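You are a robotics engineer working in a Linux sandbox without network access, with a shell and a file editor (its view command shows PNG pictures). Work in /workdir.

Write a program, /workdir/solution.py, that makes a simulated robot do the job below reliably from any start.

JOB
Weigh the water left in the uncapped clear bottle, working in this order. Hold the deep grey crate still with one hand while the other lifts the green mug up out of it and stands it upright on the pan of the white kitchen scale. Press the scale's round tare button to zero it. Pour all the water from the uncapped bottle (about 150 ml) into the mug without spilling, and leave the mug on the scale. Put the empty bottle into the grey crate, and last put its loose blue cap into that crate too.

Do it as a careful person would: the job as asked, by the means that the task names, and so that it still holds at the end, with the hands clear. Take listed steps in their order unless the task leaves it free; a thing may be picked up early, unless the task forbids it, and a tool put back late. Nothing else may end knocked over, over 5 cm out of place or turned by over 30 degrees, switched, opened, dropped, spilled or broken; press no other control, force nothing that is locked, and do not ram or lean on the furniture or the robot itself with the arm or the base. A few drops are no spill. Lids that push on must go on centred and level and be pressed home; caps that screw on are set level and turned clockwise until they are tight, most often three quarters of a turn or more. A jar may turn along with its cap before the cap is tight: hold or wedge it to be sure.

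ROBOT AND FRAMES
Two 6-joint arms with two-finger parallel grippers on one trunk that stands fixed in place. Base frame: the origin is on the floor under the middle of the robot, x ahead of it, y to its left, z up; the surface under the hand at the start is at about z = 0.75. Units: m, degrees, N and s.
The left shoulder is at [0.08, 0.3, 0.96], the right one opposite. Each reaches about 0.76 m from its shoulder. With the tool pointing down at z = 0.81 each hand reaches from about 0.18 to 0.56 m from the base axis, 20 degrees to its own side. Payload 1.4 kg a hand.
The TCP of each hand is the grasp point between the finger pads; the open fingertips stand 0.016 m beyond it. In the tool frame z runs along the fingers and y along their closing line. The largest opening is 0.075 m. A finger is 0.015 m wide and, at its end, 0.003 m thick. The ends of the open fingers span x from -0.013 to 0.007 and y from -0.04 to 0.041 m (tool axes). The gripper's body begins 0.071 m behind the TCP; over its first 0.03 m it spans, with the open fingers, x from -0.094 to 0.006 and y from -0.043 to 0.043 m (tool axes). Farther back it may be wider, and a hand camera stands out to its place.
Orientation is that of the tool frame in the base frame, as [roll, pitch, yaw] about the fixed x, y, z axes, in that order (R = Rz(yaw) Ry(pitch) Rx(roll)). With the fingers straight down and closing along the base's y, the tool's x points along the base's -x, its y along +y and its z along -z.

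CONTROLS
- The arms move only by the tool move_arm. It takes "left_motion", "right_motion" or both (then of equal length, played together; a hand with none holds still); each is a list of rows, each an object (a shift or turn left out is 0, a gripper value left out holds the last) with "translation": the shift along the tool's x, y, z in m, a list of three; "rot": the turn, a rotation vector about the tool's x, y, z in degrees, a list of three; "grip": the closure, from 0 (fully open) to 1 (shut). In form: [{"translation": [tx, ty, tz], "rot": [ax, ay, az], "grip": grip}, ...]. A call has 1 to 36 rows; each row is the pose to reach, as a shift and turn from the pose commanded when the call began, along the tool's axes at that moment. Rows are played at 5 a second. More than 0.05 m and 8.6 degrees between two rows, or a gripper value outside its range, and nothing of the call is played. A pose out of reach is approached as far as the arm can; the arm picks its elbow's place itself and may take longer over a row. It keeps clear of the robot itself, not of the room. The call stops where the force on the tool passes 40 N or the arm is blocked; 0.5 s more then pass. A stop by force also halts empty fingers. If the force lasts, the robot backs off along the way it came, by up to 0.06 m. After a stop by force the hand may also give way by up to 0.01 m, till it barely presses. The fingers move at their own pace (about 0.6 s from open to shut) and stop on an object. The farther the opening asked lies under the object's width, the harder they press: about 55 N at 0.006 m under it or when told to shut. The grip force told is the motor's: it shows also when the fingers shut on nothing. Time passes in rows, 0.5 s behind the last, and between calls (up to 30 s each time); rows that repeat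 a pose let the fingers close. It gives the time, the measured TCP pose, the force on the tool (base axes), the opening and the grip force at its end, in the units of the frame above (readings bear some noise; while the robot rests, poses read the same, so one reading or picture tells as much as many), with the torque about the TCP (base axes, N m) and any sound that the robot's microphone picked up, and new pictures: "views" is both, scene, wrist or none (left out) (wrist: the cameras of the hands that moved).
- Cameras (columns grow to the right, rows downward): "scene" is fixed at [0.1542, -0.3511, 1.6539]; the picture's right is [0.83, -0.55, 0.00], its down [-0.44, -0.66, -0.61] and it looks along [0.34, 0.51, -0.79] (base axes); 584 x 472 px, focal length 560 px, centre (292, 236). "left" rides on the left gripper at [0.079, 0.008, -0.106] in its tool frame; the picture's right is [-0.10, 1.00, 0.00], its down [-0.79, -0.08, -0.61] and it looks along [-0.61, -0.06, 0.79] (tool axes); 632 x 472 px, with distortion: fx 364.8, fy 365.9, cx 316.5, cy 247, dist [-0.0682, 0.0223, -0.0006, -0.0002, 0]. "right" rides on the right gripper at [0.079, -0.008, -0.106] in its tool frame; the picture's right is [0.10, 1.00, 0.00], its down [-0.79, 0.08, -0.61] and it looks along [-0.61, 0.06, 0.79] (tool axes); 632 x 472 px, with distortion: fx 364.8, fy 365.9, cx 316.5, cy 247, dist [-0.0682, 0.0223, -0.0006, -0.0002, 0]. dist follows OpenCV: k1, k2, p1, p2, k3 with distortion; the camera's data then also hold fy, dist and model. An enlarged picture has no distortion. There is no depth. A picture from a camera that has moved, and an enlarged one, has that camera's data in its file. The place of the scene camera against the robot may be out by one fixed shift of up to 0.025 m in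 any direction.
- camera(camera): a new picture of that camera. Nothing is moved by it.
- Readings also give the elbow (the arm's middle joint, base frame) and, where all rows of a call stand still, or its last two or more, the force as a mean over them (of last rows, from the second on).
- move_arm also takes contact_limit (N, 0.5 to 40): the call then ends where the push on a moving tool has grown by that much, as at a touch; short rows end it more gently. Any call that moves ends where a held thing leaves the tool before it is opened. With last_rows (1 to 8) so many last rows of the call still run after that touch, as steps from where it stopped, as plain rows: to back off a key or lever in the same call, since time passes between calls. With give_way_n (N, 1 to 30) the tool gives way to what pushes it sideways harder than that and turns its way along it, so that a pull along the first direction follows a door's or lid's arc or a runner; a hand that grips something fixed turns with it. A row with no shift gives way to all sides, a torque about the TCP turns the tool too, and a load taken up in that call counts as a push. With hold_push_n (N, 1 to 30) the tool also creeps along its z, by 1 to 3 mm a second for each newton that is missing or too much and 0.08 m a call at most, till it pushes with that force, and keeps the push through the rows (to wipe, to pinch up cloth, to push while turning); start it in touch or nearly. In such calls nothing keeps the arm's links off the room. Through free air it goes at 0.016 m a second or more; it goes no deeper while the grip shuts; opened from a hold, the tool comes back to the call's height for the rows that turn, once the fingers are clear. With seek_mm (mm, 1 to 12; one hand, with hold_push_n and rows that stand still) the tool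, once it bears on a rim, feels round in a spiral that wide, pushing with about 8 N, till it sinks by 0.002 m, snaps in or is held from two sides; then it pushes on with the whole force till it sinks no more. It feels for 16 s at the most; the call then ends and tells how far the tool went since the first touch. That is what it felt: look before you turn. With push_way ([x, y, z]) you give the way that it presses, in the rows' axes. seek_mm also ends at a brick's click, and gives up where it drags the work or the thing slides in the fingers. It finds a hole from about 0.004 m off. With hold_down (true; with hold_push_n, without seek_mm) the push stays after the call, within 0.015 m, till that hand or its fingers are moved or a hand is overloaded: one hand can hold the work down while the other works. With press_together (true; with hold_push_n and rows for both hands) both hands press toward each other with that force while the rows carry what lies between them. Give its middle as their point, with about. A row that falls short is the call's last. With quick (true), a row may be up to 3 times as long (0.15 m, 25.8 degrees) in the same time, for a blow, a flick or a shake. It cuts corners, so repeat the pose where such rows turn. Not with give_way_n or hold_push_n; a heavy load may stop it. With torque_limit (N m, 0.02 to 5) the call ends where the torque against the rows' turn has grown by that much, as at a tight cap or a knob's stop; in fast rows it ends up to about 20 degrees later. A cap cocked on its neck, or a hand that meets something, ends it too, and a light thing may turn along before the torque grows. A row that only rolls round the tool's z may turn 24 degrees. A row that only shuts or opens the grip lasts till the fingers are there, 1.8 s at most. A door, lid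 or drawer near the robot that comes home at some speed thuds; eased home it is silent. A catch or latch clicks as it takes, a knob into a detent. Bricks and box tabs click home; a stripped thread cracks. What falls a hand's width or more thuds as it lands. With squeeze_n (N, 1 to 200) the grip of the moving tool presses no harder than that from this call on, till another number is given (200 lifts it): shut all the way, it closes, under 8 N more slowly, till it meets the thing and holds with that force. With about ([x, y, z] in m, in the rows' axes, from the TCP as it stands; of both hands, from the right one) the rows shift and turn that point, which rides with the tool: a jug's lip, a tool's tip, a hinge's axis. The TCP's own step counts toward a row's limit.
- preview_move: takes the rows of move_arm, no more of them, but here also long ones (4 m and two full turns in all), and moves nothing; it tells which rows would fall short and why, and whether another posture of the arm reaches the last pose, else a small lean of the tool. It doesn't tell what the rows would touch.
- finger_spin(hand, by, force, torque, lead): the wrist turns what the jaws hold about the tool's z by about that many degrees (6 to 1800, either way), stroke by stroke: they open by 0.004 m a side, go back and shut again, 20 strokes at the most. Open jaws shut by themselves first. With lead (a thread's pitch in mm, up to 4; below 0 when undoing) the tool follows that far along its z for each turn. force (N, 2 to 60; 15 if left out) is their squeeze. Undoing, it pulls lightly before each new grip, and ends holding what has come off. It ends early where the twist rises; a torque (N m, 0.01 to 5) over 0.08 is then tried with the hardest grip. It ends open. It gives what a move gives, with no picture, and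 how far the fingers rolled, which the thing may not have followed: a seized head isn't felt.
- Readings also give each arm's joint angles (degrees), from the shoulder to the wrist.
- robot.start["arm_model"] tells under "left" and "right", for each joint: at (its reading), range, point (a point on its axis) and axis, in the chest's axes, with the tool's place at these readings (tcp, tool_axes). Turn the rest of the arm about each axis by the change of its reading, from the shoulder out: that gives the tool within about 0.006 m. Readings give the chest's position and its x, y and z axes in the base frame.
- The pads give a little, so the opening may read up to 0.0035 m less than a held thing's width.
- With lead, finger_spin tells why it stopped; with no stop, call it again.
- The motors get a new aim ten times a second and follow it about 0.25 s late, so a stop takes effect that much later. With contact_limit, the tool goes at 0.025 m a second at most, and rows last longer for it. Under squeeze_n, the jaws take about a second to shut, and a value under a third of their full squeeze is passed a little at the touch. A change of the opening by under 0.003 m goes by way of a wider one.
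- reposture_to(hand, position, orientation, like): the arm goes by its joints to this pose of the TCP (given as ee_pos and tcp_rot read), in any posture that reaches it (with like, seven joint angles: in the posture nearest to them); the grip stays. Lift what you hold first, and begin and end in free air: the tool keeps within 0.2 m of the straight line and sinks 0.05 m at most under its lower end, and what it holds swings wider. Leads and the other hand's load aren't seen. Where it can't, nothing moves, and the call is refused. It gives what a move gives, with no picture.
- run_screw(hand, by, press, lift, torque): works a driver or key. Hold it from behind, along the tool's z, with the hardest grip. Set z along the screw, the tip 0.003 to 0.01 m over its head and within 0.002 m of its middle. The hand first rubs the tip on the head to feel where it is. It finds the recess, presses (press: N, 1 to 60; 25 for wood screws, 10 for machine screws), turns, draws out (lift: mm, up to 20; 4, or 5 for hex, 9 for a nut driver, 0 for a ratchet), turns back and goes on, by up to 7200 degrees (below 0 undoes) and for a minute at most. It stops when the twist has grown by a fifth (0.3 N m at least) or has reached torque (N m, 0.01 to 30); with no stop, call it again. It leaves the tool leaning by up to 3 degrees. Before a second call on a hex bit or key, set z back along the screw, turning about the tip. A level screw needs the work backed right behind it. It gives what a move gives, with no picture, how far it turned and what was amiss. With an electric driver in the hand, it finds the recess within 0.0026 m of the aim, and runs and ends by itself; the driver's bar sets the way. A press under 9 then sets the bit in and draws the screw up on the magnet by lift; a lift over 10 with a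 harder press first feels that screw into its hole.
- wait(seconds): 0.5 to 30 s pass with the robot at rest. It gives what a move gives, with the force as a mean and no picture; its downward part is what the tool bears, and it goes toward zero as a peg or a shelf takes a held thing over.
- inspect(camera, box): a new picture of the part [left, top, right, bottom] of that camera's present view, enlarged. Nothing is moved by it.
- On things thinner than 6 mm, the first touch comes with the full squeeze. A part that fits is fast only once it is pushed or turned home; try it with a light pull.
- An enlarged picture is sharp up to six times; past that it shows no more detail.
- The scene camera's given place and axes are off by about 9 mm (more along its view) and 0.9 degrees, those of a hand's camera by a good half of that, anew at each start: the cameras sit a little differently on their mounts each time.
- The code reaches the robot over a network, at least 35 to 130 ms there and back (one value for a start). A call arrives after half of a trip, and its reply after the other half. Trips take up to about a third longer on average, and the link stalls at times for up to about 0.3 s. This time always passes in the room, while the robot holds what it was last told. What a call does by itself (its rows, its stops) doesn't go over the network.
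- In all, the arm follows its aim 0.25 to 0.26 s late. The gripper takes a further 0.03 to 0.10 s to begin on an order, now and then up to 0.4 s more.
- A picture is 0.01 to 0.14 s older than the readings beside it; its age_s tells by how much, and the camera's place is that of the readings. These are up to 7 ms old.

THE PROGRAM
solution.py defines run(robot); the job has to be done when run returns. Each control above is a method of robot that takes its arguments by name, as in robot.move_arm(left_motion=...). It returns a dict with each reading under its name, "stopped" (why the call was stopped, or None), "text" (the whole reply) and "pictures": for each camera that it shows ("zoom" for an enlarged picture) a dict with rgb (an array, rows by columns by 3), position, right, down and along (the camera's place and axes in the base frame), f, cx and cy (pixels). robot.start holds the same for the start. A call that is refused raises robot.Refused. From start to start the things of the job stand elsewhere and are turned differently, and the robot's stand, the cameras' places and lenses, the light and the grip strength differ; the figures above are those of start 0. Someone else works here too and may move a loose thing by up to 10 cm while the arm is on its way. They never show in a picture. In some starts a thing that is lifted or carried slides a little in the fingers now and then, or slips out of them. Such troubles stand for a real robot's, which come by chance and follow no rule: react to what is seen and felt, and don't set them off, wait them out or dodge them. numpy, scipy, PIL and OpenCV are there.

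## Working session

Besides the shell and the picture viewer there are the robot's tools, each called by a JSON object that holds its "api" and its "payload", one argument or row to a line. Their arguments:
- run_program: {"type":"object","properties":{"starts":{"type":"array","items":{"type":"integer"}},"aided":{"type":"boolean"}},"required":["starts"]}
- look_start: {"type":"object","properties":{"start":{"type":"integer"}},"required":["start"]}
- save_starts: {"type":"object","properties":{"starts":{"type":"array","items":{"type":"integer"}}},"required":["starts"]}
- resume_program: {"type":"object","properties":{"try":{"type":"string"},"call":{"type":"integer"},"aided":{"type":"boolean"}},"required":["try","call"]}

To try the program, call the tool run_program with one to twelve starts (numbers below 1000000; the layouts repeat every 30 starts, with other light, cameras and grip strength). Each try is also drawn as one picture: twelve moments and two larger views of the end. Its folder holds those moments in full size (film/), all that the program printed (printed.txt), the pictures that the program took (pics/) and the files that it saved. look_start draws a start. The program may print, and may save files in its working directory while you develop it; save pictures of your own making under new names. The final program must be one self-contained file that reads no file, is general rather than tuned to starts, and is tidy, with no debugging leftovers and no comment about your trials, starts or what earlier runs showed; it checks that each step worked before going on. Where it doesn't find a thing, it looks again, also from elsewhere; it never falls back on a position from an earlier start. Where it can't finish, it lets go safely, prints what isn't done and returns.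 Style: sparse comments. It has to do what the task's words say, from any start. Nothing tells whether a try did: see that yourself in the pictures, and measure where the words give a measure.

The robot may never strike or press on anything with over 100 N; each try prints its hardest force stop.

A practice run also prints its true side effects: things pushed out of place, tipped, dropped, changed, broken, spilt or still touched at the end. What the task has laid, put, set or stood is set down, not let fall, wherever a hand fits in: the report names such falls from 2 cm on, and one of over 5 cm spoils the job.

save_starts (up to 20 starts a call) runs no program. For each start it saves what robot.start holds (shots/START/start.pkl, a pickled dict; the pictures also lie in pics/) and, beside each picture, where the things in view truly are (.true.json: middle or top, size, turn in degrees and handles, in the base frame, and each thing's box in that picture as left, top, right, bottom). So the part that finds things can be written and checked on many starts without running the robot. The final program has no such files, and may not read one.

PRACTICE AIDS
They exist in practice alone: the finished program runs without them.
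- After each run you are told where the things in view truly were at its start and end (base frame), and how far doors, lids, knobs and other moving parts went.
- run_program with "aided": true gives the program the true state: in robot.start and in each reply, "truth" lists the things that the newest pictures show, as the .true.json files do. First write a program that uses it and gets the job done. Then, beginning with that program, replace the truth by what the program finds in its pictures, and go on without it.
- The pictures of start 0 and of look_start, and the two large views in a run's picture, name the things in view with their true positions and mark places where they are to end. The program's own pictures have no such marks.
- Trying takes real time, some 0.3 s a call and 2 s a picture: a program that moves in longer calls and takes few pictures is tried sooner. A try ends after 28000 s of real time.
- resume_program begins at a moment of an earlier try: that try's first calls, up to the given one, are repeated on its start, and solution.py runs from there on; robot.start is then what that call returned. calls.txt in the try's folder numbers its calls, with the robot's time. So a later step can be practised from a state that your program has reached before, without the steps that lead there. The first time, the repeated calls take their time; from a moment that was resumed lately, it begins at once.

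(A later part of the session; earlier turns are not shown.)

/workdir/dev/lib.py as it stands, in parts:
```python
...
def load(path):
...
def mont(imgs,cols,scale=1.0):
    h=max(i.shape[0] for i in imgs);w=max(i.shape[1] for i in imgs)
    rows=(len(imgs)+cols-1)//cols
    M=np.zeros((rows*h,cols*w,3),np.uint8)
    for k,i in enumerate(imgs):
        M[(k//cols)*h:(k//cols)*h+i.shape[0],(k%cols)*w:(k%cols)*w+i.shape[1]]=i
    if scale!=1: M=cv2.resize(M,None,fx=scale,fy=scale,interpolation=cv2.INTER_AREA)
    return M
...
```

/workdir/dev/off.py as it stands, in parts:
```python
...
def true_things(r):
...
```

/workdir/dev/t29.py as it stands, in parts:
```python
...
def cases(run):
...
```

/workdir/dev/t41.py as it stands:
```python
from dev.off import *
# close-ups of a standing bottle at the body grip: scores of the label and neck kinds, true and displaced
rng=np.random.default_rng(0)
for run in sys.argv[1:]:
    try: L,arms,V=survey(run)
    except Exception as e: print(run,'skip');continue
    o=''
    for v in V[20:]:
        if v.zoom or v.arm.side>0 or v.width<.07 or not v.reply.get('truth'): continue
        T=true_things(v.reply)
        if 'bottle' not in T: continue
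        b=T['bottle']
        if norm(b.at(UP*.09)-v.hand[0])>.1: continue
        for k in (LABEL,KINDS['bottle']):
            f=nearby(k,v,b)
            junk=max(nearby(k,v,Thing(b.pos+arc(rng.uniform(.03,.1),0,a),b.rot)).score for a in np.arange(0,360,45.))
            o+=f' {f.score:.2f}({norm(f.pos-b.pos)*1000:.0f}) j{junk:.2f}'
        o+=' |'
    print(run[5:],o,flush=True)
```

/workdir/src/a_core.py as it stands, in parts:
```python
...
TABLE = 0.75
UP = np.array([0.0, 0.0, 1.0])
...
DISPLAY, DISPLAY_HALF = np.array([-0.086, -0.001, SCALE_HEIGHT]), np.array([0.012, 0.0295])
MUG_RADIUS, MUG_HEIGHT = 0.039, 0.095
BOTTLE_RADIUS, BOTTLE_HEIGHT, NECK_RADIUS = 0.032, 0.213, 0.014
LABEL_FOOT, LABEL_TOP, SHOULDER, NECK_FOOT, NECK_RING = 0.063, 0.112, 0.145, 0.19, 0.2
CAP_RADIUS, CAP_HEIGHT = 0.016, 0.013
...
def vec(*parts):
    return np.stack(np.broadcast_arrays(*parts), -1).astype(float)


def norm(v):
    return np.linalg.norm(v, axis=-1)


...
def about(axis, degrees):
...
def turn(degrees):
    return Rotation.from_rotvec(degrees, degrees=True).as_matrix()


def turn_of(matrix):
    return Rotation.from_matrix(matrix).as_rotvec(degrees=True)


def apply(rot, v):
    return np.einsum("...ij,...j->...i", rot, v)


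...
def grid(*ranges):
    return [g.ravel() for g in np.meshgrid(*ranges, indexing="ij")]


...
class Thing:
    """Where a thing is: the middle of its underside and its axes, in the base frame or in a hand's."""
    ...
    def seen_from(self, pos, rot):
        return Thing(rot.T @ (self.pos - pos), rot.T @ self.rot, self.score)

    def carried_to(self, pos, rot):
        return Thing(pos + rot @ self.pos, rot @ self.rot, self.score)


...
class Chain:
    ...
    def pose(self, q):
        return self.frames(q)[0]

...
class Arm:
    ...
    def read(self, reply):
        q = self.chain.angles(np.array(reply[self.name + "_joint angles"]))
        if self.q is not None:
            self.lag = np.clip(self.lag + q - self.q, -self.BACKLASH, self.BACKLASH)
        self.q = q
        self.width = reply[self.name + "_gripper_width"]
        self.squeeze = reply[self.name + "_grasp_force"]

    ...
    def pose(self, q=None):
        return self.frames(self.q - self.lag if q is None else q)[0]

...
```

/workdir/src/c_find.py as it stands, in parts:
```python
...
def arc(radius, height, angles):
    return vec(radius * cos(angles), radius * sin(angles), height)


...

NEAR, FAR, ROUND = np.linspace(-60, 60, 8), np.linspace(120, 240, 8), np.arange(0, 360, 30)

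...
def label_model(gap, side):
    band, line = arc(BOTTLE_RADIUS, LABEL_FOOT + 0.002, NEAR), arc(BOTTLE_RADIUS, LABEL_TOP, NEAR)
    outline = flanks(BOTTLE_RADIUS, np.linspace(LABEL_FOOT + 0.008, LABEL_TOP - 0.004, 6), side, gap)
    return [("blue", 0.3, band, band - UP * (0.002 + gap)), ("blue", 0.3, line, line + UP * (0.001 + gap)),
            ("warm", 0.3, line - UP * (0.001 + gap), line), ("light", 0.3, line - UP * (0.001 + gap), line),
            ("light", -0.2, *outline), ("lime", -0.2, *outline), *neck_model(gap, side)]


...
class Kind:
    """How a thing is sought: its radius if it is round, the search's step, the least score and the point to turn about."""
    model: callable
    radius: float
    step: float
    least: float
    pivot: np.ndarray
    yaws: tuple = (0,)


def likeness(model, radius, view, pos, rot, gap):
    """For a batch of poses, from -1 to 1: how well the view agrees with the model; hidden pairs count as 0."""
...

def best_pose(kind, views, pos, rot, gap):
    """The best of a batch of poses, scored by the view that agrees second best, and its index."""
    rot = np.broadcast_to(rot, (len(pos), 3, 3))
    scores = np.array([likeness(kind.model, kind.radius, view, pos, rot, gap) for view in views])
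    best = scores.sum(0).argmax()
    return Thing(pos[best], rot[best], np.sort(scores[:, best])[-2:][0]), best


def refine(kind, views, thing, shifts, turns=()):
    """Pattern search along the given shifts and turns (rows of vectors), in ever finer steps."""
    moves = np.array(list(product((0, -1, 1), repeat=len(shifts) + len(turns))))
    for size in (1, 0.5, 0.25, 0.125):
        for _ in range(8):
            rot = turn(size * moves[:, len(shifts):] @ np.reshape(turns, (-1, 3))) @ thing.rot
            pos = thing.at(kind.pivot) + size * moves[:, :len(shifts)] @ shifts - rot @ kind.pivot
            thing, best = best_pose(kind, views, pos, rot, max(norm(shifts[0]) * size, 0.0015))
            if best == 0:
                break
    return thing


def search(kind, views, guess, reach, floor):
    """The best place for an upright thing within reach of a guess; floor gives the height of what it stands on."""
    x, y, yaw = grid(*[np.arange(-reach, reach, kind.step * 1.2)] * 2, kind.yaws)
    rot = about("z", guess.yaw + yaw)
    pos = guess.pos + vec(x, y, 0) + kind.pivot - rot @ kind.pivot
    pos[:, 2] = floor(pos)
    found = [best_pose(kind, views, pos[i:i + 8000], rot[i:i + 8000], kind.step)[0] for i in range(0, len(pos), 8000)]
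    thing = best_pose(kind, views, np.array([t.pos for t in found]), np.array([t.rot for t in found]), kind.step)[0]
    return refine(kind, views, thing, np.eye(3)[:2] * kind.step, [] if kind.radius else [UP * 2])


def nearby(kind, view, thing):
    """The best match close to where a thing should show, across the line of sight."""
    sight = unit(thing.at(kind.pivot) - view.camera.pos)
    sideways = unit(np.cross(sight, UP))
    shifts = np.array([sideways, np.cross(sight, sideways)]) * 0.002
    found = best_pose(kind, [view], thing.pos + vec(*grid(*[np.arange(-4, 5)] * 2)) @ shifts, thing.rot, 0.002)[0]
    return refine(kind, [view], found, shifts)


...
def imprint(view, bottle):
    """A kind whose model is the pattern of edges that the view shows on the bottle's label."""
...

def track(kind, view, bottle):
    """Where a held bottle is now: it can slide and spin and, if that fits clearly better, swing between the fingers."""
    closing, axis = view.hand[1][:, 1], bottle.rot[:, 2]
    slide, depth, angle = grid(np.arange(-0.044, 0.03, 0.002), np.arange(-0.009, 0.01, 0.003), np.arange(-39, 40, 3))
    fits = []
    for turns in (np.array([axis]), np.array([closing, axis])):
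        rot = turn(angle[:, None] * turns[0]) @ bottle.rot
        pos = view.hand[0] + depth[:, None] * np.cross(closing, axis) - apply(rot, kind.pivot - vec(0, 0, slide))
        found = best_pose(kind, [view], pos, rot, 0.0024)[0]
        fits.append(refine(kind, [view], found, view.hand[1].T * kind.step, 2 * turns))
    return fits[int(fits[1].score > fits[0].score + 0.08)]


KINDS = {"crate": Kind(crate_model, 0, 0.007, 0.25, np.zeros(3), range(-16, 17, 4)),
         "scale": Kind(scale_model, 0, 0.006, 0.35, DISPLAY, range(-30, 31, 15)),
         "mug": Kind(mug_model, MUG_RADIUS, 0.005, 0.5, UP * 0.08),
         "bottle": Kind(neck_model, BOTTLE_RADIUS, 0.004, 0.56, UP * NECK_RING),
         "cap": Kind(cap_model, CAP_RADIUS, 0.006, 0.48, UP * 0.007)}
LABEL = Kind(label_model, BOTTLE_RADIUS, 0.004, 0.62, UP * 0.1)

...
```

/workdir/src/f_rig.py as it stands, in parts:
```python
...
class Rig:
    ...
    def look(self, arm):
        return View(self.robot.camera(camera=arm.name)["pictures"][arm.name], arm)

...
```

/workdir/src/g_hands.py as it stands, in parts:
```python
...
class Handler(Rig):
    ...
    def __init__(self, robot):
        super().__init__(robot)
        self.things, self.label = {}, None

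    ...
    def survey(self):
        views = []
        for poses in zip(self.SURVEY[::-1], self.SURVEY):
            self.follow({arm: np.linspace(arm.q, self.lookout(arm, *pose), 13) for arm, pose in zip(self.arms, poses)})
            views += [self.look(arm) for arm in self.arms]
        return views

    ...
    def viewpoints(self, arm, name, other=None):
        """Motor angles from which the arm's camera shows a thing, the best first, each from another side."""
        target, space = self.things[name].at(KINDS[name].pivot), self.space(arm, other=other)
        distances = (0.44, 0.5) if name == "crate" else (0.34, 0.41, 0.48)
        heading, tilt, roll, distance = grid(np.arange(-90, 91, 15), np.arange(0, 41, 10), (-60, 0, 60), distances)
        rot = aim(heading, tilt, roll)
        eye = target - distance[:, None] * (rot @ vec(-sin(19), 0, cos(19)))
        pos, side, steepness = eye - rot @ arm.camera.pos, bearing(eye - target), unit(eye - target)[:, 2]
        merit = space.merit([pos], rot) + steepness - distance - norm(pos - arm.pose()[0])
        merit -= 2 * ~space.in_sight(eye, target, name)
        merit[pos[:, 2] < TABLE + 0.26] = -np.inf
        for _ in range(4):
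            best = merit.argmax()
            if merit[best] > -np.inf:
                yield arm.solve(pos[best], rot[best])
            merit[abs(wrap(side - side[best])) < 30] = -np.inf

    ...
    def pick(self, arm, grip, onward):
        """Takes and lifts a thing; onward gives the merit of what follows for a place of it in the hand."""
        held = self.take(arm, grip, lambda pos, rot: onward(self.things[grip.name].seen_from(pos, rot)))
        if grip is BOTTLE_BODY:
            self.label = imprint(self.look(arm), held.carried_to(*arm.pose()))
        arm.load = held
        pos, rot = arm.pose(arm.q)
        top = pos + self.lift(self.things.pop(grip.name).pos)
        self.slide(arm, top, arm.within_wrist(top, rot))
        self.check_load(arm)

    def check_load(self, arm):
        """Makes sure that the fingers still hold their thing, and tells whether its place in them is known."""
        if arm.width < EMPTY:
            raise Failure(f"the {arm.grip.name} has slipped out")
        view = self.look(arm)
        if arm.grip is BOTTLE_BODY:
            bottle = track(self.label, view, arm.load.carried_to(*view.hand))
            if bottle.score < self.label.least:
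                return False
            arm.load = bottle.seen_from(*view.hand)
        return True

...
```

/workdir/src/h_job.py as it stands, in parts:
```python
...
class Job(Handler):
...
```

View /workdir/pics/m.png

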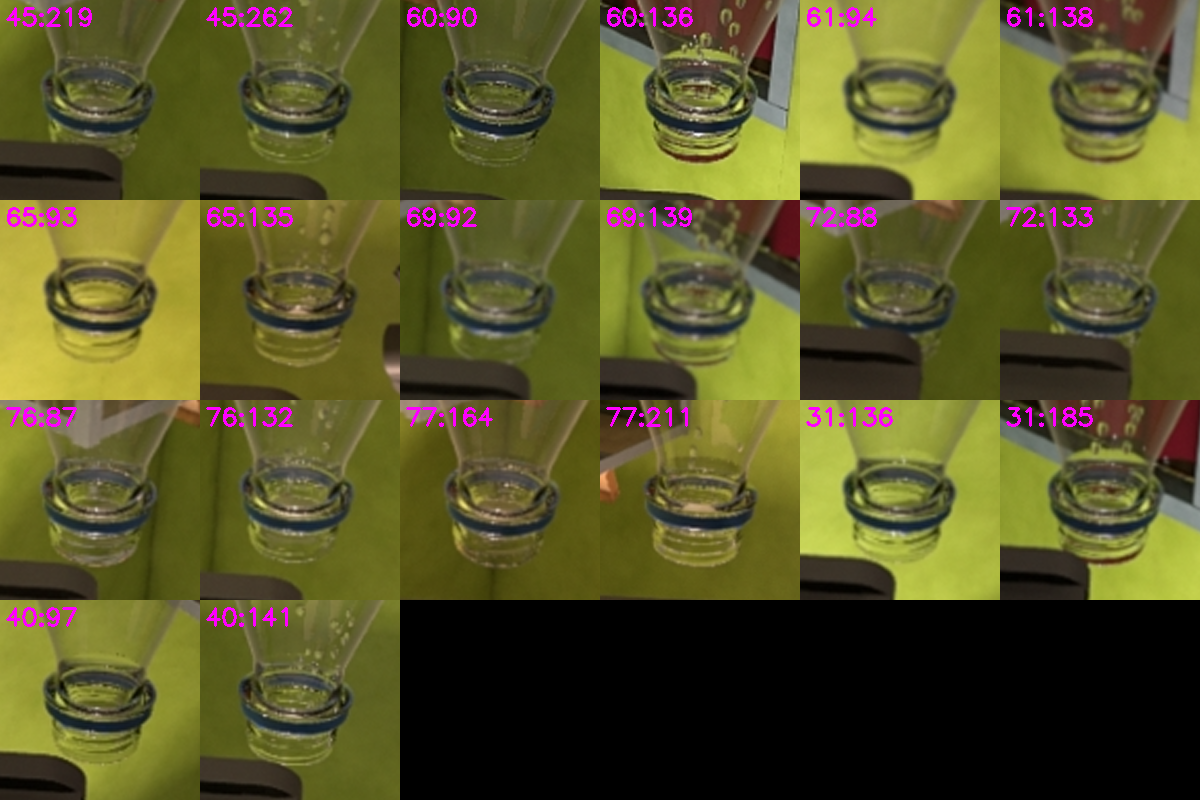

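```bash
cd /workdir; sed -i 's/("light", -0.2, \*outline), ("lime", -0.2, \*outline), \*neck_model(gap, side)\]/("light", -0.2, *outline), ("lime", -0.2, *outline)]/' src/c_find.py; sed -i "s/for k in (LABEL,KINDS\['bottle'\]):/for k in (LABEL,):/" dev/t41.py; (python -m dev.t41 runs/014* > /tmp/a.txt &); python -m dev.t41 runs/015*; sleep 3; cat /tmp/a.txt; python -m dev.t36 bottle 0.07 015_start69:142,144 015_start65:138,140 015_start77:214,216
```

```text
015_start45  0.84(1) j0.44 | 0.78(2) j0.43 |
015_start47  0.83(1) j0.52 | 0.85(2) j0.49 |
015_start49  0.81(1) j0.43 | 0.77(2) j0.41 |
015_start60  0.71(1) j0.42 | 0.84(1) j0.38 |
015_start61  0.83(1) j0.39 | 0.79(1) j0.29 |
015_start65  0.90(2) j0.36 | 0.83(2) j0.36 |
015_start69  0.78(2) j0.51 | 0.69(5) j0.50 |
015_start70  0.89(2) j0.52 | 0.83(2) j0.38 |
015_start72  0.75(2) j0.46 | 0.72(1) j0.25 |
015_start76  0.85(2) j0.45 | 0.82(2) j0.44 |
015_start77  0.69(2) j0.51 | 0.71(2) j0.39 |
014_start3  0.83(2) j0.29 | 0.75(1) j0.37 |
014_start31  0.86(2) j0.36 | 0.83(1) j0.42 |
014_start32  0.77(1) j0.40 | 0.78(1) j0.31 |
014_start33  0.86(1) j0.53 | 0.78(1) j0.36 |
014_start34  0.85(1) j0.37 | 0.81(1) j0.39 |
014_start35  0.83(2) j0.40 | 0.88(1) j0.36 |
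014_start36  0.84(1) j0.54 | 0.92(1) j0.52 |
014_start37  0.92(1) j0.53 | 0.80(1) j0.26 |
014_start39  0.89(3) j0.50 | 0.86(3) j0.42 |
014_start40  0.88(1) j0.46 | 0.81(2) j0.43 |
014_start43  0.93(2) j0.42 | 0.84(1) j0.22 |
014_start44  0.73(1) j0.40 | 0.80(2) j0.46 |
015_start69 142 d0.34 s0.90 [0. 0. 0.] [0.89, 0.92, 0.87]
015_start69 144 d0.34 s0.82 [-2. -2. -3.] [0.82, 0.86, 0.76]
015_start65 138 d0.33 s0.92 [-1. -1. -2.] [0.9, 0.96, 0.9]
015_start65 140 d0.34 s0.80 [-1.  1. -1.] [0.89, 0.87, 0.57]
015_start77 214 d0.34 s0.80 [-1. -1. -1.] [0.77, 0.86, 0.77]
015_start77 216 d0.34 s0.80 [-1.  1. -1.] [0.9, 0.94, 0.47]
```

View /workdir/pics/m.png

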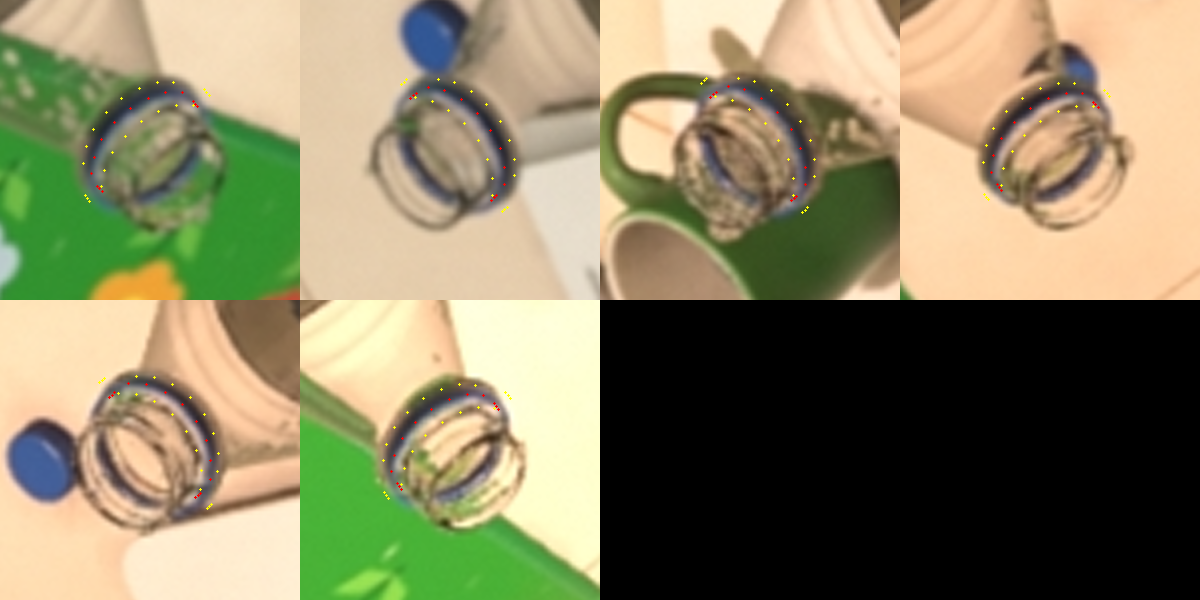

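```bash
cd /workdir; cat > dev/t43.py <<'E'
from dev.off import *
for a in sys.argv[2:]:
    run,ids=a.split(':');L,arms,V=survey('runs/'+run);V={v.i:v for v in V};vs=[V[int(i)] for i in ids.split(',')]
    name=sys.argv[1];T=true_things(vs[0].reply)[name];k=KINDS[name];o=''
    rng=np.random.default_rng(0);t=time.time()
    for _ in range(10):
        f=search(k,vs,Thing(T.pos+vec(*rng.uniform(-.05,.05,2),0),T.rot),.13,lambda p:T.pos[2])
        o+=' %.2f(%d)'%(f.score,norm(f.pos-T.pos)*1000)
    print(run,o,'%.1fs'%((time.time()-t)/10))
E
python -m dev.t43 bottle 015_start69:142,144 015_start65:138,140 015_start77:214,216
python - <<'E'
import re
p='/workdir/src/c_find.py';s=open(p).read()
old=s[s.index('def best_pose'):s.index('def refine')]
new='''def scores_of(kind, views, pos, rot, gap):
    return np.array([likeness(kind.model, kind.radius, view, pos, rot, gap) for view in views])


def best_pose(kind, views, pos, rot, gap):
    """The best of a batch of poses, scored by the view that agrees second best, and its index."""
    rot = np.broadcast_to(rot, (len(pos), 3, 3))
    scores = scores_of(kind, views, pos, rot, gap)
    best = scores.sum(0).argmax()
    return Thing(pos[best], rot[best], np.sort(scores[:, best])[-2:][0]), best


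'''
s=s.replace(old,new)
old=s[s.index('    found = [best_pose(kind, views, pos[i:i + 8000]'):s.index('def nearby')]
new='''    scores = np.hstack([scores_of(kind, views, pos[i:i + 8000], rot[i:i + 8000], kind.step).sum(0)
                        for i in range(0, len(pos), 8000)])
    found, turns = [], [] if kind.radius else [UP * 2]
    for _ in range(6):
        best = scores.argmax()
        found.append(refine(kind, views, Thing(pos[best], rot[best]), np.eye(3)[:2] * kind.step, turns))
        scores[norm(pos - pos[best]) < 3 * kind.step] = -np.inf
    return best_pose(kind, views, np.array([t.pos for t in found]), np.array([t.rot for t in found]), FINE)[0]


'''
s=s.replace(old,new)
s=s.replace('max(norm(shifts[0]) * size, 0.0015)','max(norm(shifts[0]) * size, FINE)')
s=s.replace("NEAR, FAR, ROUND = np.linspace(-60, 60, 8), np.linspace(120, 240, 8), np.arange(0, 360, 30)","NEAR, ROUND = np.linspace(-60, 60, 8), np.arange(0, 360, 30)\nFINE = 0.0015")
s=s.replace("LABEL = Kind(label_model, BOTTLE_RADIUS, 0.004, 0.62, UP * 0.1)","LABEL = Kind(label_model, BOTTLE_RADIUS, 0.004, 0.75, UP * 0.1)")
open(p,'w').write(s)
E
grep -n FAR src/*.py
python -m dev.t43 bottle 015_start69:142,144 015_start65:138,140 015_start77:214,216
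```

```text
015_start69  0.35(3) 0.31(3) 0.34(3) 0.35(3) 0.36(3) 0.35(3) 0.30(3) 0.33(3) 0.35(3) 0.33(3) 0.0s
015_start65  0.17(2) 0.20(2) 0.19(2) 0.16(2) 0.23(2) 0.23(2) 0.24(2) 0.21(2) 0.23(2) 0.24(2) 0.0s
015_start77  0.66(2) 0.68(2) 0.67(2) 0.65(2) 0.63(1) 0.62(2) 0.64(2) 0.69(1) 0.64(2) 0.64(2) 0.0s
015_start69  0.35(3) 0.31(3) 0.34(3) 0.35(3) 0.36(3) 0.34(3) 0.30(3) 0.33(3) 0.35(3) 0.33(3) 0.0s
015_start65  0.17(2) 0.20(2) 0.19(2) 0.16(2) 0.23(2) 0.23(2) 0.24(2) 0.21(2) 0.23(2) 0.24(2) 0.0s
015_start77  0.65(2) 0.68(2) 0.67(2) 0.65(2) 0.63(1) 0.62(2) 0.63(2) 0.68(1) 0.63(2) 0.64(2) 0.0s
```

```bash
cd /workdir; python - <<'E'
p='/workdir/src/c_find.py';s=open(p).read()
old="    return best_pose(kind, views, np.array([t.pos for t in found]), np.array([t.rot for t in found]), FINE)[0]\n"
new='''    thing = best_pose(kind, views, np.array([t.pos for t in found]), np.array([t.rot for t in found]), FINE)[0]
    thing.score = refine(kind, views, thing, np.eye(3) * FINE).score
    return thing
'''
s=s.replace(old,new);open(p,'w').write(s)
E
python -m dev.t43 bottle 015_start69:142,144 015_start65:138,140 015_start77:214,216
cat > dev/t44.py <<'E'
from dev.off import *
# survey views: score/err of each thing with all views, with random pairs, and junk scores away from it
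rng=np.random.default_rng(0)
REG=Job.REGIONS
for run in sys.argv[1:]:
    L,arms,V=survey(run);V=V[:20];T={}
    for v in V: T.update(true_things(v.reply))
    o=''
    for name,(x,y,r) in REG.items():
        if name not in T: continue
        k=KINDS[name];t=T[name];t0=time.time()
        f=search(k,V,Thing(vec(x,y,TABLE),np.eye(3)),r,lambda p:t.pos[2]);dt=time.time()-t0
        o+=f' | {name} {f.score:.2f}({norm(f.pos-t.pos)*1000:.0f}) {dt:.0f}s'
        if k.radius:
            j=max(search(k,V,Thing(t.pos+arc(.19,0,a),np.eye(3)),.1,lambda p:t.pos[2]).score for a in (0,90,180,270))
            o+=f' j{j:.2f}'
    print(run[5:],o,flush=True)
E
(python -m dev.t44 runs/014*{3,31,32,33,36,40} > /tmp/a.txt &); python -m dev.t44 runs/015*{45,47,60,65,69,72,77}; sleep 3; cat /tmp/a.txt
```

```text
015_start69  0.58(3) 0.58(3) 0.55(3) 0.57(3) 0.56(3) 0.58(3) 0.55(3) 0.54(3) 0.56(3) 0.58(3) 0.1s
015_start65  0.78(2) 0.78(2) 0.77(2) 0.77(2) 0.77(2) 0.77(2) 0.76(2) 0.76(2) 0.77(2) 0.76(2) 0.1s
015_start77  0.76(2) 0.76(2) 0.75(2) 0.76(2) 0.76(1) 0.76(2) 0.76(2) 0.76(1) 0.75(2) 0.76(2) 0.1s
015_start45  | crate 0.45(3) 4s | scale 0.67(1) 1s | mug 0.86(1) 1s j0.16 | bottle 0.94(1) 1s j0.62 | cap 0.83(3) 1s j0.33
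015_start47  | crate 0.43(3) 4s | scale 0.71(1) 2s | mug 0.85(1) 1s j0.18 | bottle 0.90(1) 1s j0.30 | cap 0.81(3) 1s j0.31
015_start60  | crate 0.41(3) 4s | scale 0.64(0) 2s | mug 0.84(1) 1s j0.16 | bottle 0.98(2) 1s j0.42 | cap 0.87(1) 1s j0.36
015_start65  | crate 0.46(4) 4s | scale 0.64(2) 2s | mug 0.82(2) 1s j0.17 | bottle 0.96(1) 1s j0.34 | cap 0.82(2) 1s j0.36
015_start69  | crate 0.48(4) 4s | scale 0.63(2) 2s | mug 0.87(3) 1s j0.17 | bottle 0.92(1) 1s j0.39 | cap 0.76(5) 1s j0.38
015_start72  | crate 0.42(3) 4s | scale 0.67(1) 2s | mug 0.88(1) 1s j0.13 | bottle 0.92(1) 1s j0.36 | cap 0.79(2) 1s j0.34
015_start77  | crate 0.46(5) 4s | scale 0.70(3) 2s | mug 0.86(3) 1s j0.16 | bottle 0.85(1) 1s j0.57 | cap 0.79(4) 1s j0.34
014_start3  | crate 0.43(3) 3s | scale 0.64(1) 1s | mug 0.89(0) 1s j0.17 | bottle 0.93(1) 1s j0.40 | cap 0.81(1) 1s j0.36
014_start33  | crate 0.44(2) 4s | scale 0.67(1) 2s | mug 0.86(1) 1s j0.13 | bottle 0.96(1) 1s j0.34 | cap 0.85(1) 1s j0.31
014_start43  | crate 0.43(5) 4s | scale 0.68(1) 2s | mug 0.86(3) 1s j0.15 | bottle 0.97(1) 1s j0.32 | cap 0.86(3) 1s j0.33
014_start31  | crate 0.38(5) 4s | scale 0.61(3) 2s | mug 0.86(3) 1s j0.15 | bottle 0.95(0) 1s j0.38 | cap 0.79(4) 1s j0.34
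014_start32  | crate 0.38(5) 4s | scale 0.62(1) 2s | mug 0.87(3) 1s j0.17 | bottle 0.94(2) 1s j0.25 | cap 0.75(3) 1s j0.33
014_start33  | crate 0.44(2) 4s | scale 0.67(1) 2s | mug 0.86(1) 1s j0.13 | bottle 0.96(1) 1s j0.34 | cap 0.85(1) 1s j0.31
014_start36  | crate 0.44(1) 4s | scale 0.69(0) 2s | mug 0.86(0) 1s j0.19 | bottle 0.96(1) 1s j0.38 | cap 0.89(1) 1s j0.42
```

```bash
cd /workdir; cat > dev/t45.py <<'E'
from dev.t29 import *
I=[]
for run in sys.argv[1:]:
    ref,held,views=cases(run);kind=imprint(ref,held.carried_to(*ref.hand));print(run)
    for v in [ref]+views:
        b=held.carried_to(*v.hand);o=''
        closing,axis=v.hand[1][:,1],b.rot[:,2];third=np.cross(closing,axis)
        slide,depth,angle=grid(np.arange(-0.044,0.03,0.002),np.arange(-0.009,0.01,0.003),np.arange(-39,40,3))
        for turns in ([axis],[closing,axis],[third,axis],[closing,third,axis]):
            turns=np.array(turns);rot=turn(angle[:,None]*turns[0])@b.rot
            pos=v.hand[0]+depth[:,None]*third-apply(rot,kind.pivot-vec(0,0,slide))
            f=refine(kind,[v],best_pose(kind,[v],pos,rot,.0024)[0],v.hand[1].T*kind.step,2*turns)
            d=turn_of(f.rot@b.rot.T)
            o+=' | %.2f sw%3.0f tw%3.0f sp%3.0f e%3.0f'%(f.score,d@closing,d@third,d@axis,err(f,v)[0])
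        print(v.i,'fixed e%3.0f'%err(b,v)[0],o)
        I.append(lab(v.rgb,str(v.i)))
cv2.imwrite('pics/m.png',mont(I,4,.55))
E
python -m dev.t45 runs/015_start65 >/tmp/a.txt; python -m dev.t45 runs/015_start77; cat /tmp/a.txt
```

```text
runs/015_start77
172 fixed e  0  | 0.99 sw  0 tw  0 sp -0 e  0 | 0.99 sw  1 tw -0 sp -0 e  1 | 0.99 sw -0 tw -0 sp -0 e  0 | 0.99 sw  1 tw -0 sp  0 e  1
174 fixed e  2  | 0.87 sw -0 tw  0 sp  4 e  2 | 0.91 sw -5 tw  0 sp  3 e  4 | 0.90 sw -0 tw -1 sp  1 e  1 | 0.92 sw -2 tw -1 sp  3 e  1
179 fixed e  1  | 0.85 sw -0 tw  0 sp  4 e  1 | 0.91 sw -3 tw  0 sp  0 e -2 | 0.89 sw -0 tw -1 sp  1 e  1 | 0.91 sw -4 tw -1 sp  3 e -2
181 fixed e  1  | 0.80 sw -0 tw -0 sp  4 e  1 | 0.80 sw -1 tw -0 sp  3 e  1 | 0.81 sw -0 tw -1 sp  1 e  2 | 0.84 sw -2 tw -1 sp  1 e -0
183 fixed e  1  | 0.74 sw -0 tw  0 sp  4 e  1 | 0.72 sw -3 tw -0 sp -2 e -2 | 0.78 sw -0 tw -1 sp  1 e  1 | 0.80 sw -3 tw -0 sp  1 e -2
187 fixed e  1  | 0.81 sw -0 tw -0 sp  2 e  1 | 0.86 sw -4 tw  0 sp  3 e -3 | 0.84 sw -0 tw -1 sp  1 e  1 | 0.86 sw -2 tw -1 sp  3 e -1
189 fixed e  5  | 0.73 sw -0 tw -0 sp  0 e  5 | 0.83 sw -6 tw -0 sp  2 e -1 | 0.74 sw -0 tw -0 sp  0 e  5 | 0.83 sw -6 tw -0 sp  2 e -1
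191 fixed e  5  | 0.67 sw  0 tw  0 sp -1 e  5 | 0.77 sw -9 tw  0 sp  2 e -4 | 0.70 sw -0 tw -1 sp  2 e  5 | 0.79 sw -6 tw -1 sp  2 e -1
193 fixed e  2  | 0.76 sw -0 tw  0 sp  0 e  2 | 0.83 sw -7 tw  0 sp  3 e -4 | 0.79 sw -0 tw -1 sp  3 e  2 | 0.84 sw -6 tw -0 sp  3 e -4
195 fixed e  2  | 0.79 sw -0 tw -0 sp  1 e  2 | 0.85 sw -6 tw  0 sp  2 e -4 | 0.83 sw -0 tw -2 sp  3 e  3 | 0.86 sw -6 tw -0 sp  3 e -3
198 fixed e  3  | 0.82 sw -0 tw  0 sp  1 e  3 | 0.87 sw -5 tw  0 sp  1 e -2 | 0.84 sw -0 tw -1 sp  2 e  3 | 0.87 sw -5 tw -0 sp  3 e -2
202 fixed e  0  | 0.92 sw -0 tw  0 sp  2 e  0 | 0.92 sw -1 tw  0 sp  3 e -1 | 0.94 sw -0 tw -1 sp  2 e  0 | 0.94 sw -3 tw -1 sp  4 e -2
runs/015_start65
96 fixed e  0  | 0.99 sw  0 tw  0 sp  0 e  0 | 0.99 sw  0 tw -0 sp -0 e  0 | 0.99 sw  0 tw  0 sp -0 e  1 | 0.99 sw  0 tw  0 sp -0 e  1
98 fixed e -0  | 0.99 sw  0 tw  0 sp  0 e -0 | 0.99 sw  0 tw -0 sp -0 e  0 | 0.99 sw  0 tw  0 sp -0 e -0 | 0.99 sw  0 tw  0 sp -0 e  0
103 fixed e -1  | 0.97 sw  0 tw  0 sp  0 e -1 | 0.97 sw -1 tw  0 sp  0 e -2 | 0.97 sw  0 tw  0 sp  0 e -1 | 0.97 sw -1 tw  0 sp  0 e -2
105 fixed e -1  | 0.78 sw  0 tw  0 sp -0 e -1 | 0.81 sw  3 tw  0 sp -0 e  2 | 0.78 sw -0 tw -0 sp -0 e -1 | 0.81 sw  3 tw -0 sp  0 e  2
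107 fixed e  1  | 0.76 sw -0 tw  0 sp  1 e  1 | 0.77 sw -3 tw  0 sp  3 e -1 | 0.78 sw  0 tw  1 sp  0 e  1 | 0.80 sw -2 tw  1 sp -1 e -1
111 fixed e  1  | 0.61 sw -0 tw -0 sp  1 e  1 | 0.68 sw  2 tw -0 sp  2 e  3 | 0.61 sw  0 tw -1 sp  1 e  1 | 0.69 sw  2 tw  0 sp  2 e  3
113 fixed e  1  | 0.85 sw  0 tw  0 sp  0 e  1 | 0.85 sw -1 tw  0 sp  0 e  0 | 0.86 sw -0 tw  2 sp -2 e  1 | 0.83 sw -4 tw  1 sp  0 e -3
115 fixed e  1  | 0.86 sw -0 tw  0 sp  1 e  1 | 0.85 sw -5 tw  0 sp  0 e -3 | 0.86 sw -0 tw  0 sp  1 e  1 | 0.86 sw -4 tw -0 sp  2 e -3
117 fixed e  1  | 0.85 sw -0 tw -0 sp  1 e  1 | 0.84 sw -5 tw  0 sp  1 e -4 | 0.71 sw -0 tw -0 sp -3 e  1 | 0.85 sw -5 tw -0 sp  1 e -3
119 fixed e  1  | 0.86 sw -0 tw  0 sp  2 e  1 | 0.86 sw -4 tw  0 sp  2 e -2 | 0.86 sw -0 tw  1 sp -0 e  1 | 0.89 sw -3 tw -1 sp  3 e -1
122 fixed e  1  | 0.85 sw -0 tw -0 sp  1 e  1 | 0.86 sw -3 tw  0 sp  2 e -2 | 0.86 sw -0 tw  0 sp  1 e  1 | 0.88 sw -4 tw -1 sp  2 e -3
126 fixed e  0  | 0.94 sw -0 tw  0 sp  2 e  0 | 0.95 sw -0 tw -0 sp  2 e  0 | 0.95 sw  0 tw -0 sp  2 e  0 | 0.95 sw -0 tw -0 sp  2 e  0
```

View /workdir/pics/m.png

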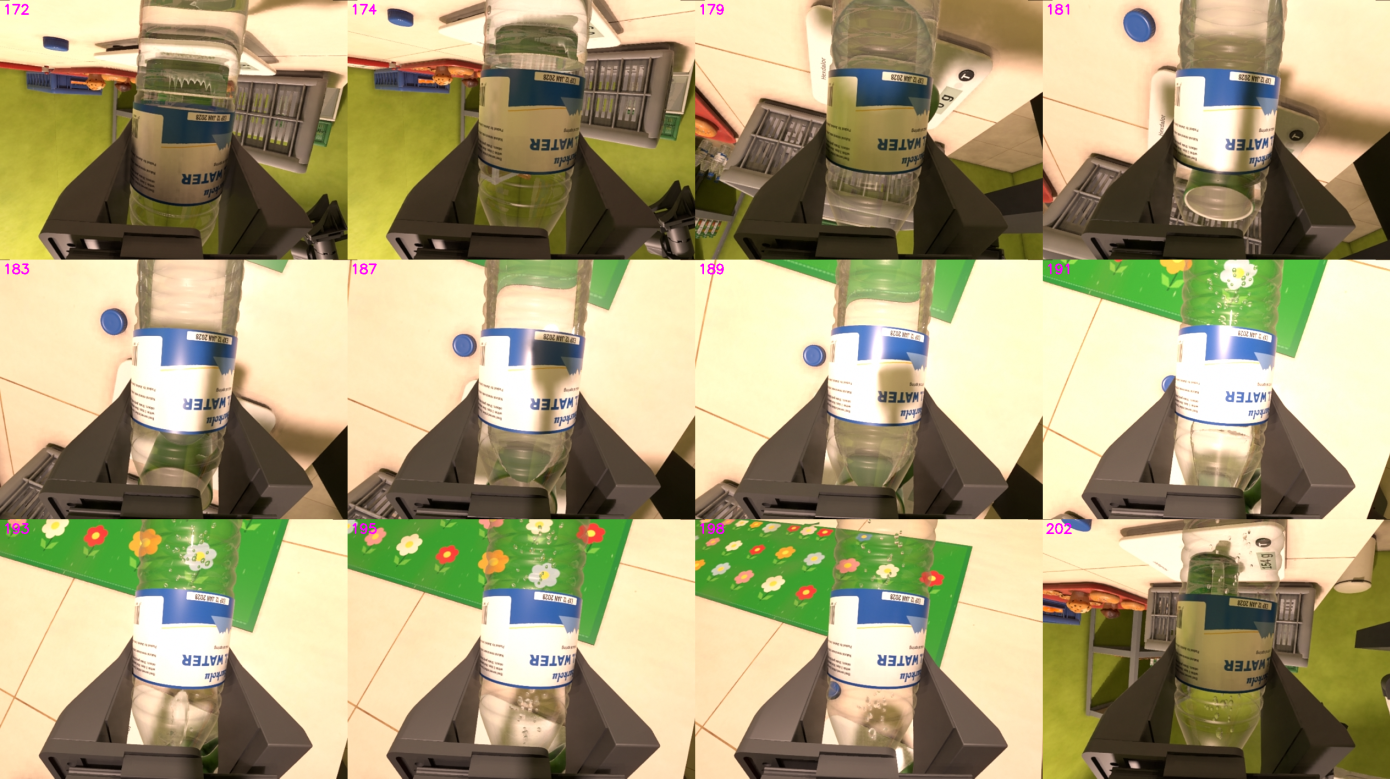

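```bash
cd /workdir; cat > dev/t30.py <<'E'
from dev.t29 import *
for run in sys.argv[1:]:
    try: c=cases(run)
    except Exception as e: print(run,'skip',e);continue
    if not c: continue
    ref,held0,views=c;kind=imprint(ref,held0.carried_to(*ref.hand));o=p='';held=held0
    for v in views:
        f=track(kind,v,held.carried_to(*v.hand));held=f.seen_from(*v.hand)
        g=track(kind,v,held0.carried_to(*v.hand))
        o+='%2.0f '%err(f,v)[0];p+='%2.0f '%err(g,v)[0]
    print(run[5:].ljust(12),o,'| ',p,'%.2f %.2f'%(f.score,g.score),flush=True)
E
(python -m dev.t30 runs/011* runs/012* runs/013* > /tmp/a.txt 2>&1 &); python -m dev.t30 runs/014* runs/015*; sleep 15; cat /tmp/a.txt
```

```text
014_start3   -0  0 -1  0 -0 -0  0 -1 -1 -1 -1  |  -0  0 -1  0 -0 -0  0 -1 -1 -1 -1  0.93 0.93
014_start31  -0 -1 -1 -0 -1 -1 -0 -1 -1 -0 -1  |  -0 -1 -1 -0 -1 -1 -0 -1 -1 -0 -1  0.96 0.96
014_start32  -0 -1 -1 -1 -0 -0 -1 -0 -1 -1  0  |  -0 -1 -1 -1 -0 -0 -1 -0 -1 -1  0  0.96 0.96
014_start33  -1 -0  0 -0 -0 -0 -1  0 -1 -1  0  |  -1 -0  0 -0 -0 -0 -1  0 -1 -1  0  0.97 0.97
014_start34  -1 -1 -1 -1 -0 -0 -1 -1 -1 -1 -1  |  -1 -1 -1 -1 -0 -0 -1 -1 -1 -1 -1  0.96 0.96
014_start35  -1 -1  0 -0  0 -0  0 -0 -0 -0 -0  |  -1 -1  0 -0  0 -0  0 -0 -0 -0 -0  0.91 0.91
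014_start36  -1  0  0  0 -0 -0  0  0 -1  0 -1  |  -1  0  0  0 -0 -0  0  0 -1  0 -1  0.94 0.94
014_start37   0  0  0 -0 -0  0  0 -0  0  0  0  |   0  0  0 -0 -0  0  0 -0  0  0  0  0.97 0.97
014_start39   0  0  0 -0 -0 -0 -1 -1 -1 -1 -0  |   0  0  0 -0 -0 -0 -1 -1 -1 -1 -0  0.83 0.83
014_start40  -0 -1 -1  0 -0 -0 -1 -1  0 -1 -1  |  -0 -1 -1  0 -0 -0 -1 -1  0 -1 -1  0.96 0.96
014_start43   0 -0 -1 -0  0 -0  0  0  0  0  0  |   0 -0 -1 -0  0 -0  0  0  0  0  0  0.94 0.94
014_start44  -0 -0 -1  0 -0 -0  0  0  0 -0 -1  |  -0 -0 -1  0 -0 -0  0  0  0 -0 -1  0.84 0.84
015_start45   0 -1 -0 -0 -1 -1 -0 -1 -1 -1 -1  |   0 -1 -0 -0 -1 -1 -0 -1 -1 -1 -1  0.86 0.85
015_start47  -1 -2 -1 -1 -1 -1 -1 -1 -1 -1 -0  |  -1 -2 -1 -1 -1 -1 -1 -1 -1 -1 -0  0.95 0.95
015_start49  -0 -0 -0 -0 -0 -0  0 -0 -1 -0  0  |  -0 -0 -0 -0 -0 -0  0 -0 -1 -0  0  0.96 0.95
015_start60   0 -0  0 -0  1 -0  0  0 -0 -0 -1  |   0 -0  0 -0  1 -0  0  0 -0 -0 -1  0.87 0.87
015_start61  -0 -2 -1 -1 -1 -1 -1 -1 -1 -1  0  |  -0 -2 -1 -1 -1 -1 -1 -1 -1 -1  0  0.97 0.97
015_start65  -0 -1 -1  1  1  1  1  1  1  1  0  |  -0 -1 -1  1  1  1  1  1  1  1  0  0.94 0.94
015_start69  -1 -0 -1 -0 -0 -1 -1 -1 -1 -1 -0  |  -1 -0 -1 -0 -0 -1 -1 -1 -1 -1 -0  0.95 0.96
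015_start70  -0 -1 -1 -1 -0 -0 -1 -1 -1 -0 -1  |  -0 -1 -1 -1 -0 -0 -1 -1 -1 -0 -1  0.97 0.97
015_start72  -0  0 -1  0 -0 -0  0  0  0 -0 -3  |  -0  0 -1  0 -0 -0  0  0  0 -0 -3  0.65 0.69
015_start76  -0 -0 -0 -0 -0  0  0  0  0  0 -0  |  -0 -0 -0 -0 -0  0  0  0  0  0 -0  0.96 0.96
015_start77   2  1 -3 -3 -3  0  1 -2 -2 -1 -4  |   2  1  1  1  1 -1 -4  2  2  3  0  0.92 0.92
runs/011_start1 skip 99
runs/011_start10 skip 98
runs/011_start2 skip 93
runs/011_start3 skip 95
runs/011_start5 skip 93
runs/011_start6 skip 111
runs/011_start8 skip 113
012_start17  -0 -0  0  0  0 -1 -0 -1 -0 -0  0  |  -0 -0  0  0  0 -1 -0 -1 -0 -0  0  0.90 0.90
012_start3   -0  0 -0  0  0 -0 -0 -0 -1 -3  4  |  -0  0 -0  0  0 -0 -0 -0 -1 -3  4  0.75 0.75
012_start30   0 -0  0 -1 -1 -0 -1  0 -0 -0  0  |   0 -0  0 -1 -1 -0 -1  0 -0 -0  0  0.92 0.92
012_start38   0 -0  0 -0  1  0 -1 -1 -1 -1 -0  |   0 -0  0 -0  1  0 -1 -1 -1 -1 -0  0.75 0.75
012_start41  -0 -1 -0 -0 -1 -0 -1 -1 -1 -1 -1  |  -0 -1 -0 -0 -1 -0 -1 -1 -1 -1 -1  0.90 0.90
012_start42  -1  5 -1 -1 -1 -1 -1 -1 -1 -1  1  |  -1  1 -1  5  5  5  5  5 -1 -4  5  0.83 0.71
012_start46  -1 -0 -0  0 -0  0  0  0 -0  0 -0  |  -1 -0 -0  0 -0  0  0  0 -0  0 -0  0.95 0.95
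012_start48   0 -0 -0  0 -0 -0  0 -0  0 -0 -0  |   0 -0 -0  0 -0 -0  0 -0  0 -0 -0  0.85 0.85
012_start6   -1 -0  1  1  2  2  2  1  1  1  2  |  -1 -0  1  1  2  2  2  1  1  1  2  0.87 0.88
runs/013_start0 skip not enough values to unpack (expected 4, got 0)
```

```bash
cd /workdir; python - <<'E'
p='/workdir/src/c_find.py';s=open(p).read()
old=s[s.index('def track('):s.index('KINDS = {')]
new='''def track(kind, view, first, last):
    """Where a held bottle is now, given its first and last place in the hand.

    It can slide and spin between the fingers; a swing is believed only if it fits clearly better.
    """
    slide, depth, angle = grid(np.arange(-0.044, 0.03, 0.002), np.arange(-0.009, 0.01, 0.003), np.arange(-39, 40, 3))
    (grasp, hand), fits = view.hand, []
    for held, swings, doubt in ((first, False, 0), (last, False, 0.03), (last, True, 0.1)):
        closing, axis = hand[:, 1], hand @ held.rot[:, 2]
        turns = np.array([closing, axis] if swings else [axis])
        rot = turn(angle[:, None] * turns[0]) @ hand @ held.rot
        pos = grasp + depth[:, None] * np.cross(closing, axis) - apply(rot, kind.pivot - vec(0, 0, slide))
        found = refine(kind, [view], best_pose(kind, [view], pos, rot, 0.0024)[0], hand.T * kind.step, 2 * turns)
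        fits.append((found.score - doubt, found))
    return max(fits, key=lambda fit: fit[0])[1].seen_from(grasp, hand)


'''
s=s.replace(old,new)
s=s.replace('''    """How a thing is sought: its radius if it is round, the search's step, the least score and the point to turn about."""
    model: callable
    radius: float
    step: float
    least: float
    pivot: np.ndarray
    yaws: tuple = (0,)
''','''    """How a thing is sought."""
    model: callable
    radius: float  # 0 if it is not round
    step: float
    least: float  # score
    pivot: np.ndarray  # the point to look at and to turn it about
    distance: float = 0.34  # of the camera, at least
    yaws: tuple = (0,)
''')
old=s[s.index('KINDS = {'):s.index('LABEL = Kind')]
new='''KINDS = {"crate": Kind(crate_model, 0, 0.007, 0.25, np.zeros(3), 0.44, range(-16, 17, 4)),
         "scale": Kind(scale_model, 0, 0.006, 0.35, DISPLAY, yaws=range(-30, 31, 15)),
         "mug": Kind(mug_model, MUG_RADIUS, 0.005, 0.5, UP * 0.08),
         "bottle": Kind(neck_model, BOTTLE_RADIUS, 0.004, 0.56, UP * NECK_RING, 0.27),
         "cap": Kind(cap_model, CAP_RADIUS, 0.006, 0.48, UP * 0.007)}
'''
s=s.replace(old,new);open(p,'w').write(s)

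p='/workdir/src/g_hands.py';s=open(p).read()
s=s.replace('self.things, self.label = {}, None','self.things, self.label, self.gripped = {}, None, None')
s=s.replace('self.label = imprint(self.look(arm), held.carried_to(*arm.pose()))','self.label, self.gripped = imprint(self.look(arm), held.carried_to(*arm.pose())), held')
s=s.replace('''            bottle = track(self.label, view, arm.load.carried_to(*view.hand))
            if bottle.score < self.label.least:
                return False
            arm.load = bottle.seen_from(*view.hand)
''','''            held = track(self.label, view, self.gripped, arm.load)
            if held.score < self.label.least:
                return False
            arm.load = held
''')
s=s.replace('''        distances = (0.44, 0.5) if name == "crate" else (0.34, 0.41, 0.48)
''','''        distances = KINDS[name].distance + np.array([0, 0.07, 0.14])
''')
open(p,'w').write(s)
E
cat > dev/t30.py <<'E'
from dev.t29 import *
for run in sys.argv[1:]:
    try: c=cases(run)
    except Exception as e: print(run,'skip',e);continue
    if not c: continue
    ref,held0,views=c;kind=imprint(ref,held0.carried_to(*ref.hand));o='';held=held0
    for v in views:
        held=track(kind,v,held0,held)
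        o+='%2.0f/%d '%err(held.carried_to(*v.hand),v)
    print(run[5:].ljust(12),o,'%.2f'%held.score,flush=True)
E
python -m dev.t30 runs/012*{3,42,6,38} runs/015*{65,72,77}
```

```text
012_start3   -0/0  0/4 -0/3  0/2  0/2 -0/3 -0/2 -0/3 -1/3 -3/5  4/4  0.75
012_start42  -1/1  5/2 -3/3 -3/4 -3/3 -3/3 -3/2 -3/2 -3/1 -3/1  3/3  0.85
012_start46  -1/1 -0/1 -0/2  0/1 -0/1  0/1  0/1  0/2 -0/1  0/2 -0/1  0.95
012_start6   -1/0 -0/0  1/1  1/1  2/3  2/1  2/1  1/1  1/1  1/2  2/0  0.88
012_start38   0/2 -0/2  0/4 -0/4  1/3  0/4 -1/4 -1/3 -1/4 -1/3 -0/2  0.75
015_start65  -0/1 -1/1 -1/2  1/3  1/5  1/1  1/2  1/1  1/0  1/1  0/2  0.94
015_start72  -0/1  0/2 -1/1  0/0 -0/0 -0/1  0/1  0/1  0/1 -0/1 -3/3  0.69
015_start77   2/1  1/3  1/2  1/3  1/4  5/5 -4/3 -7/4 -7/3 -6/4  0/1  0.92
```

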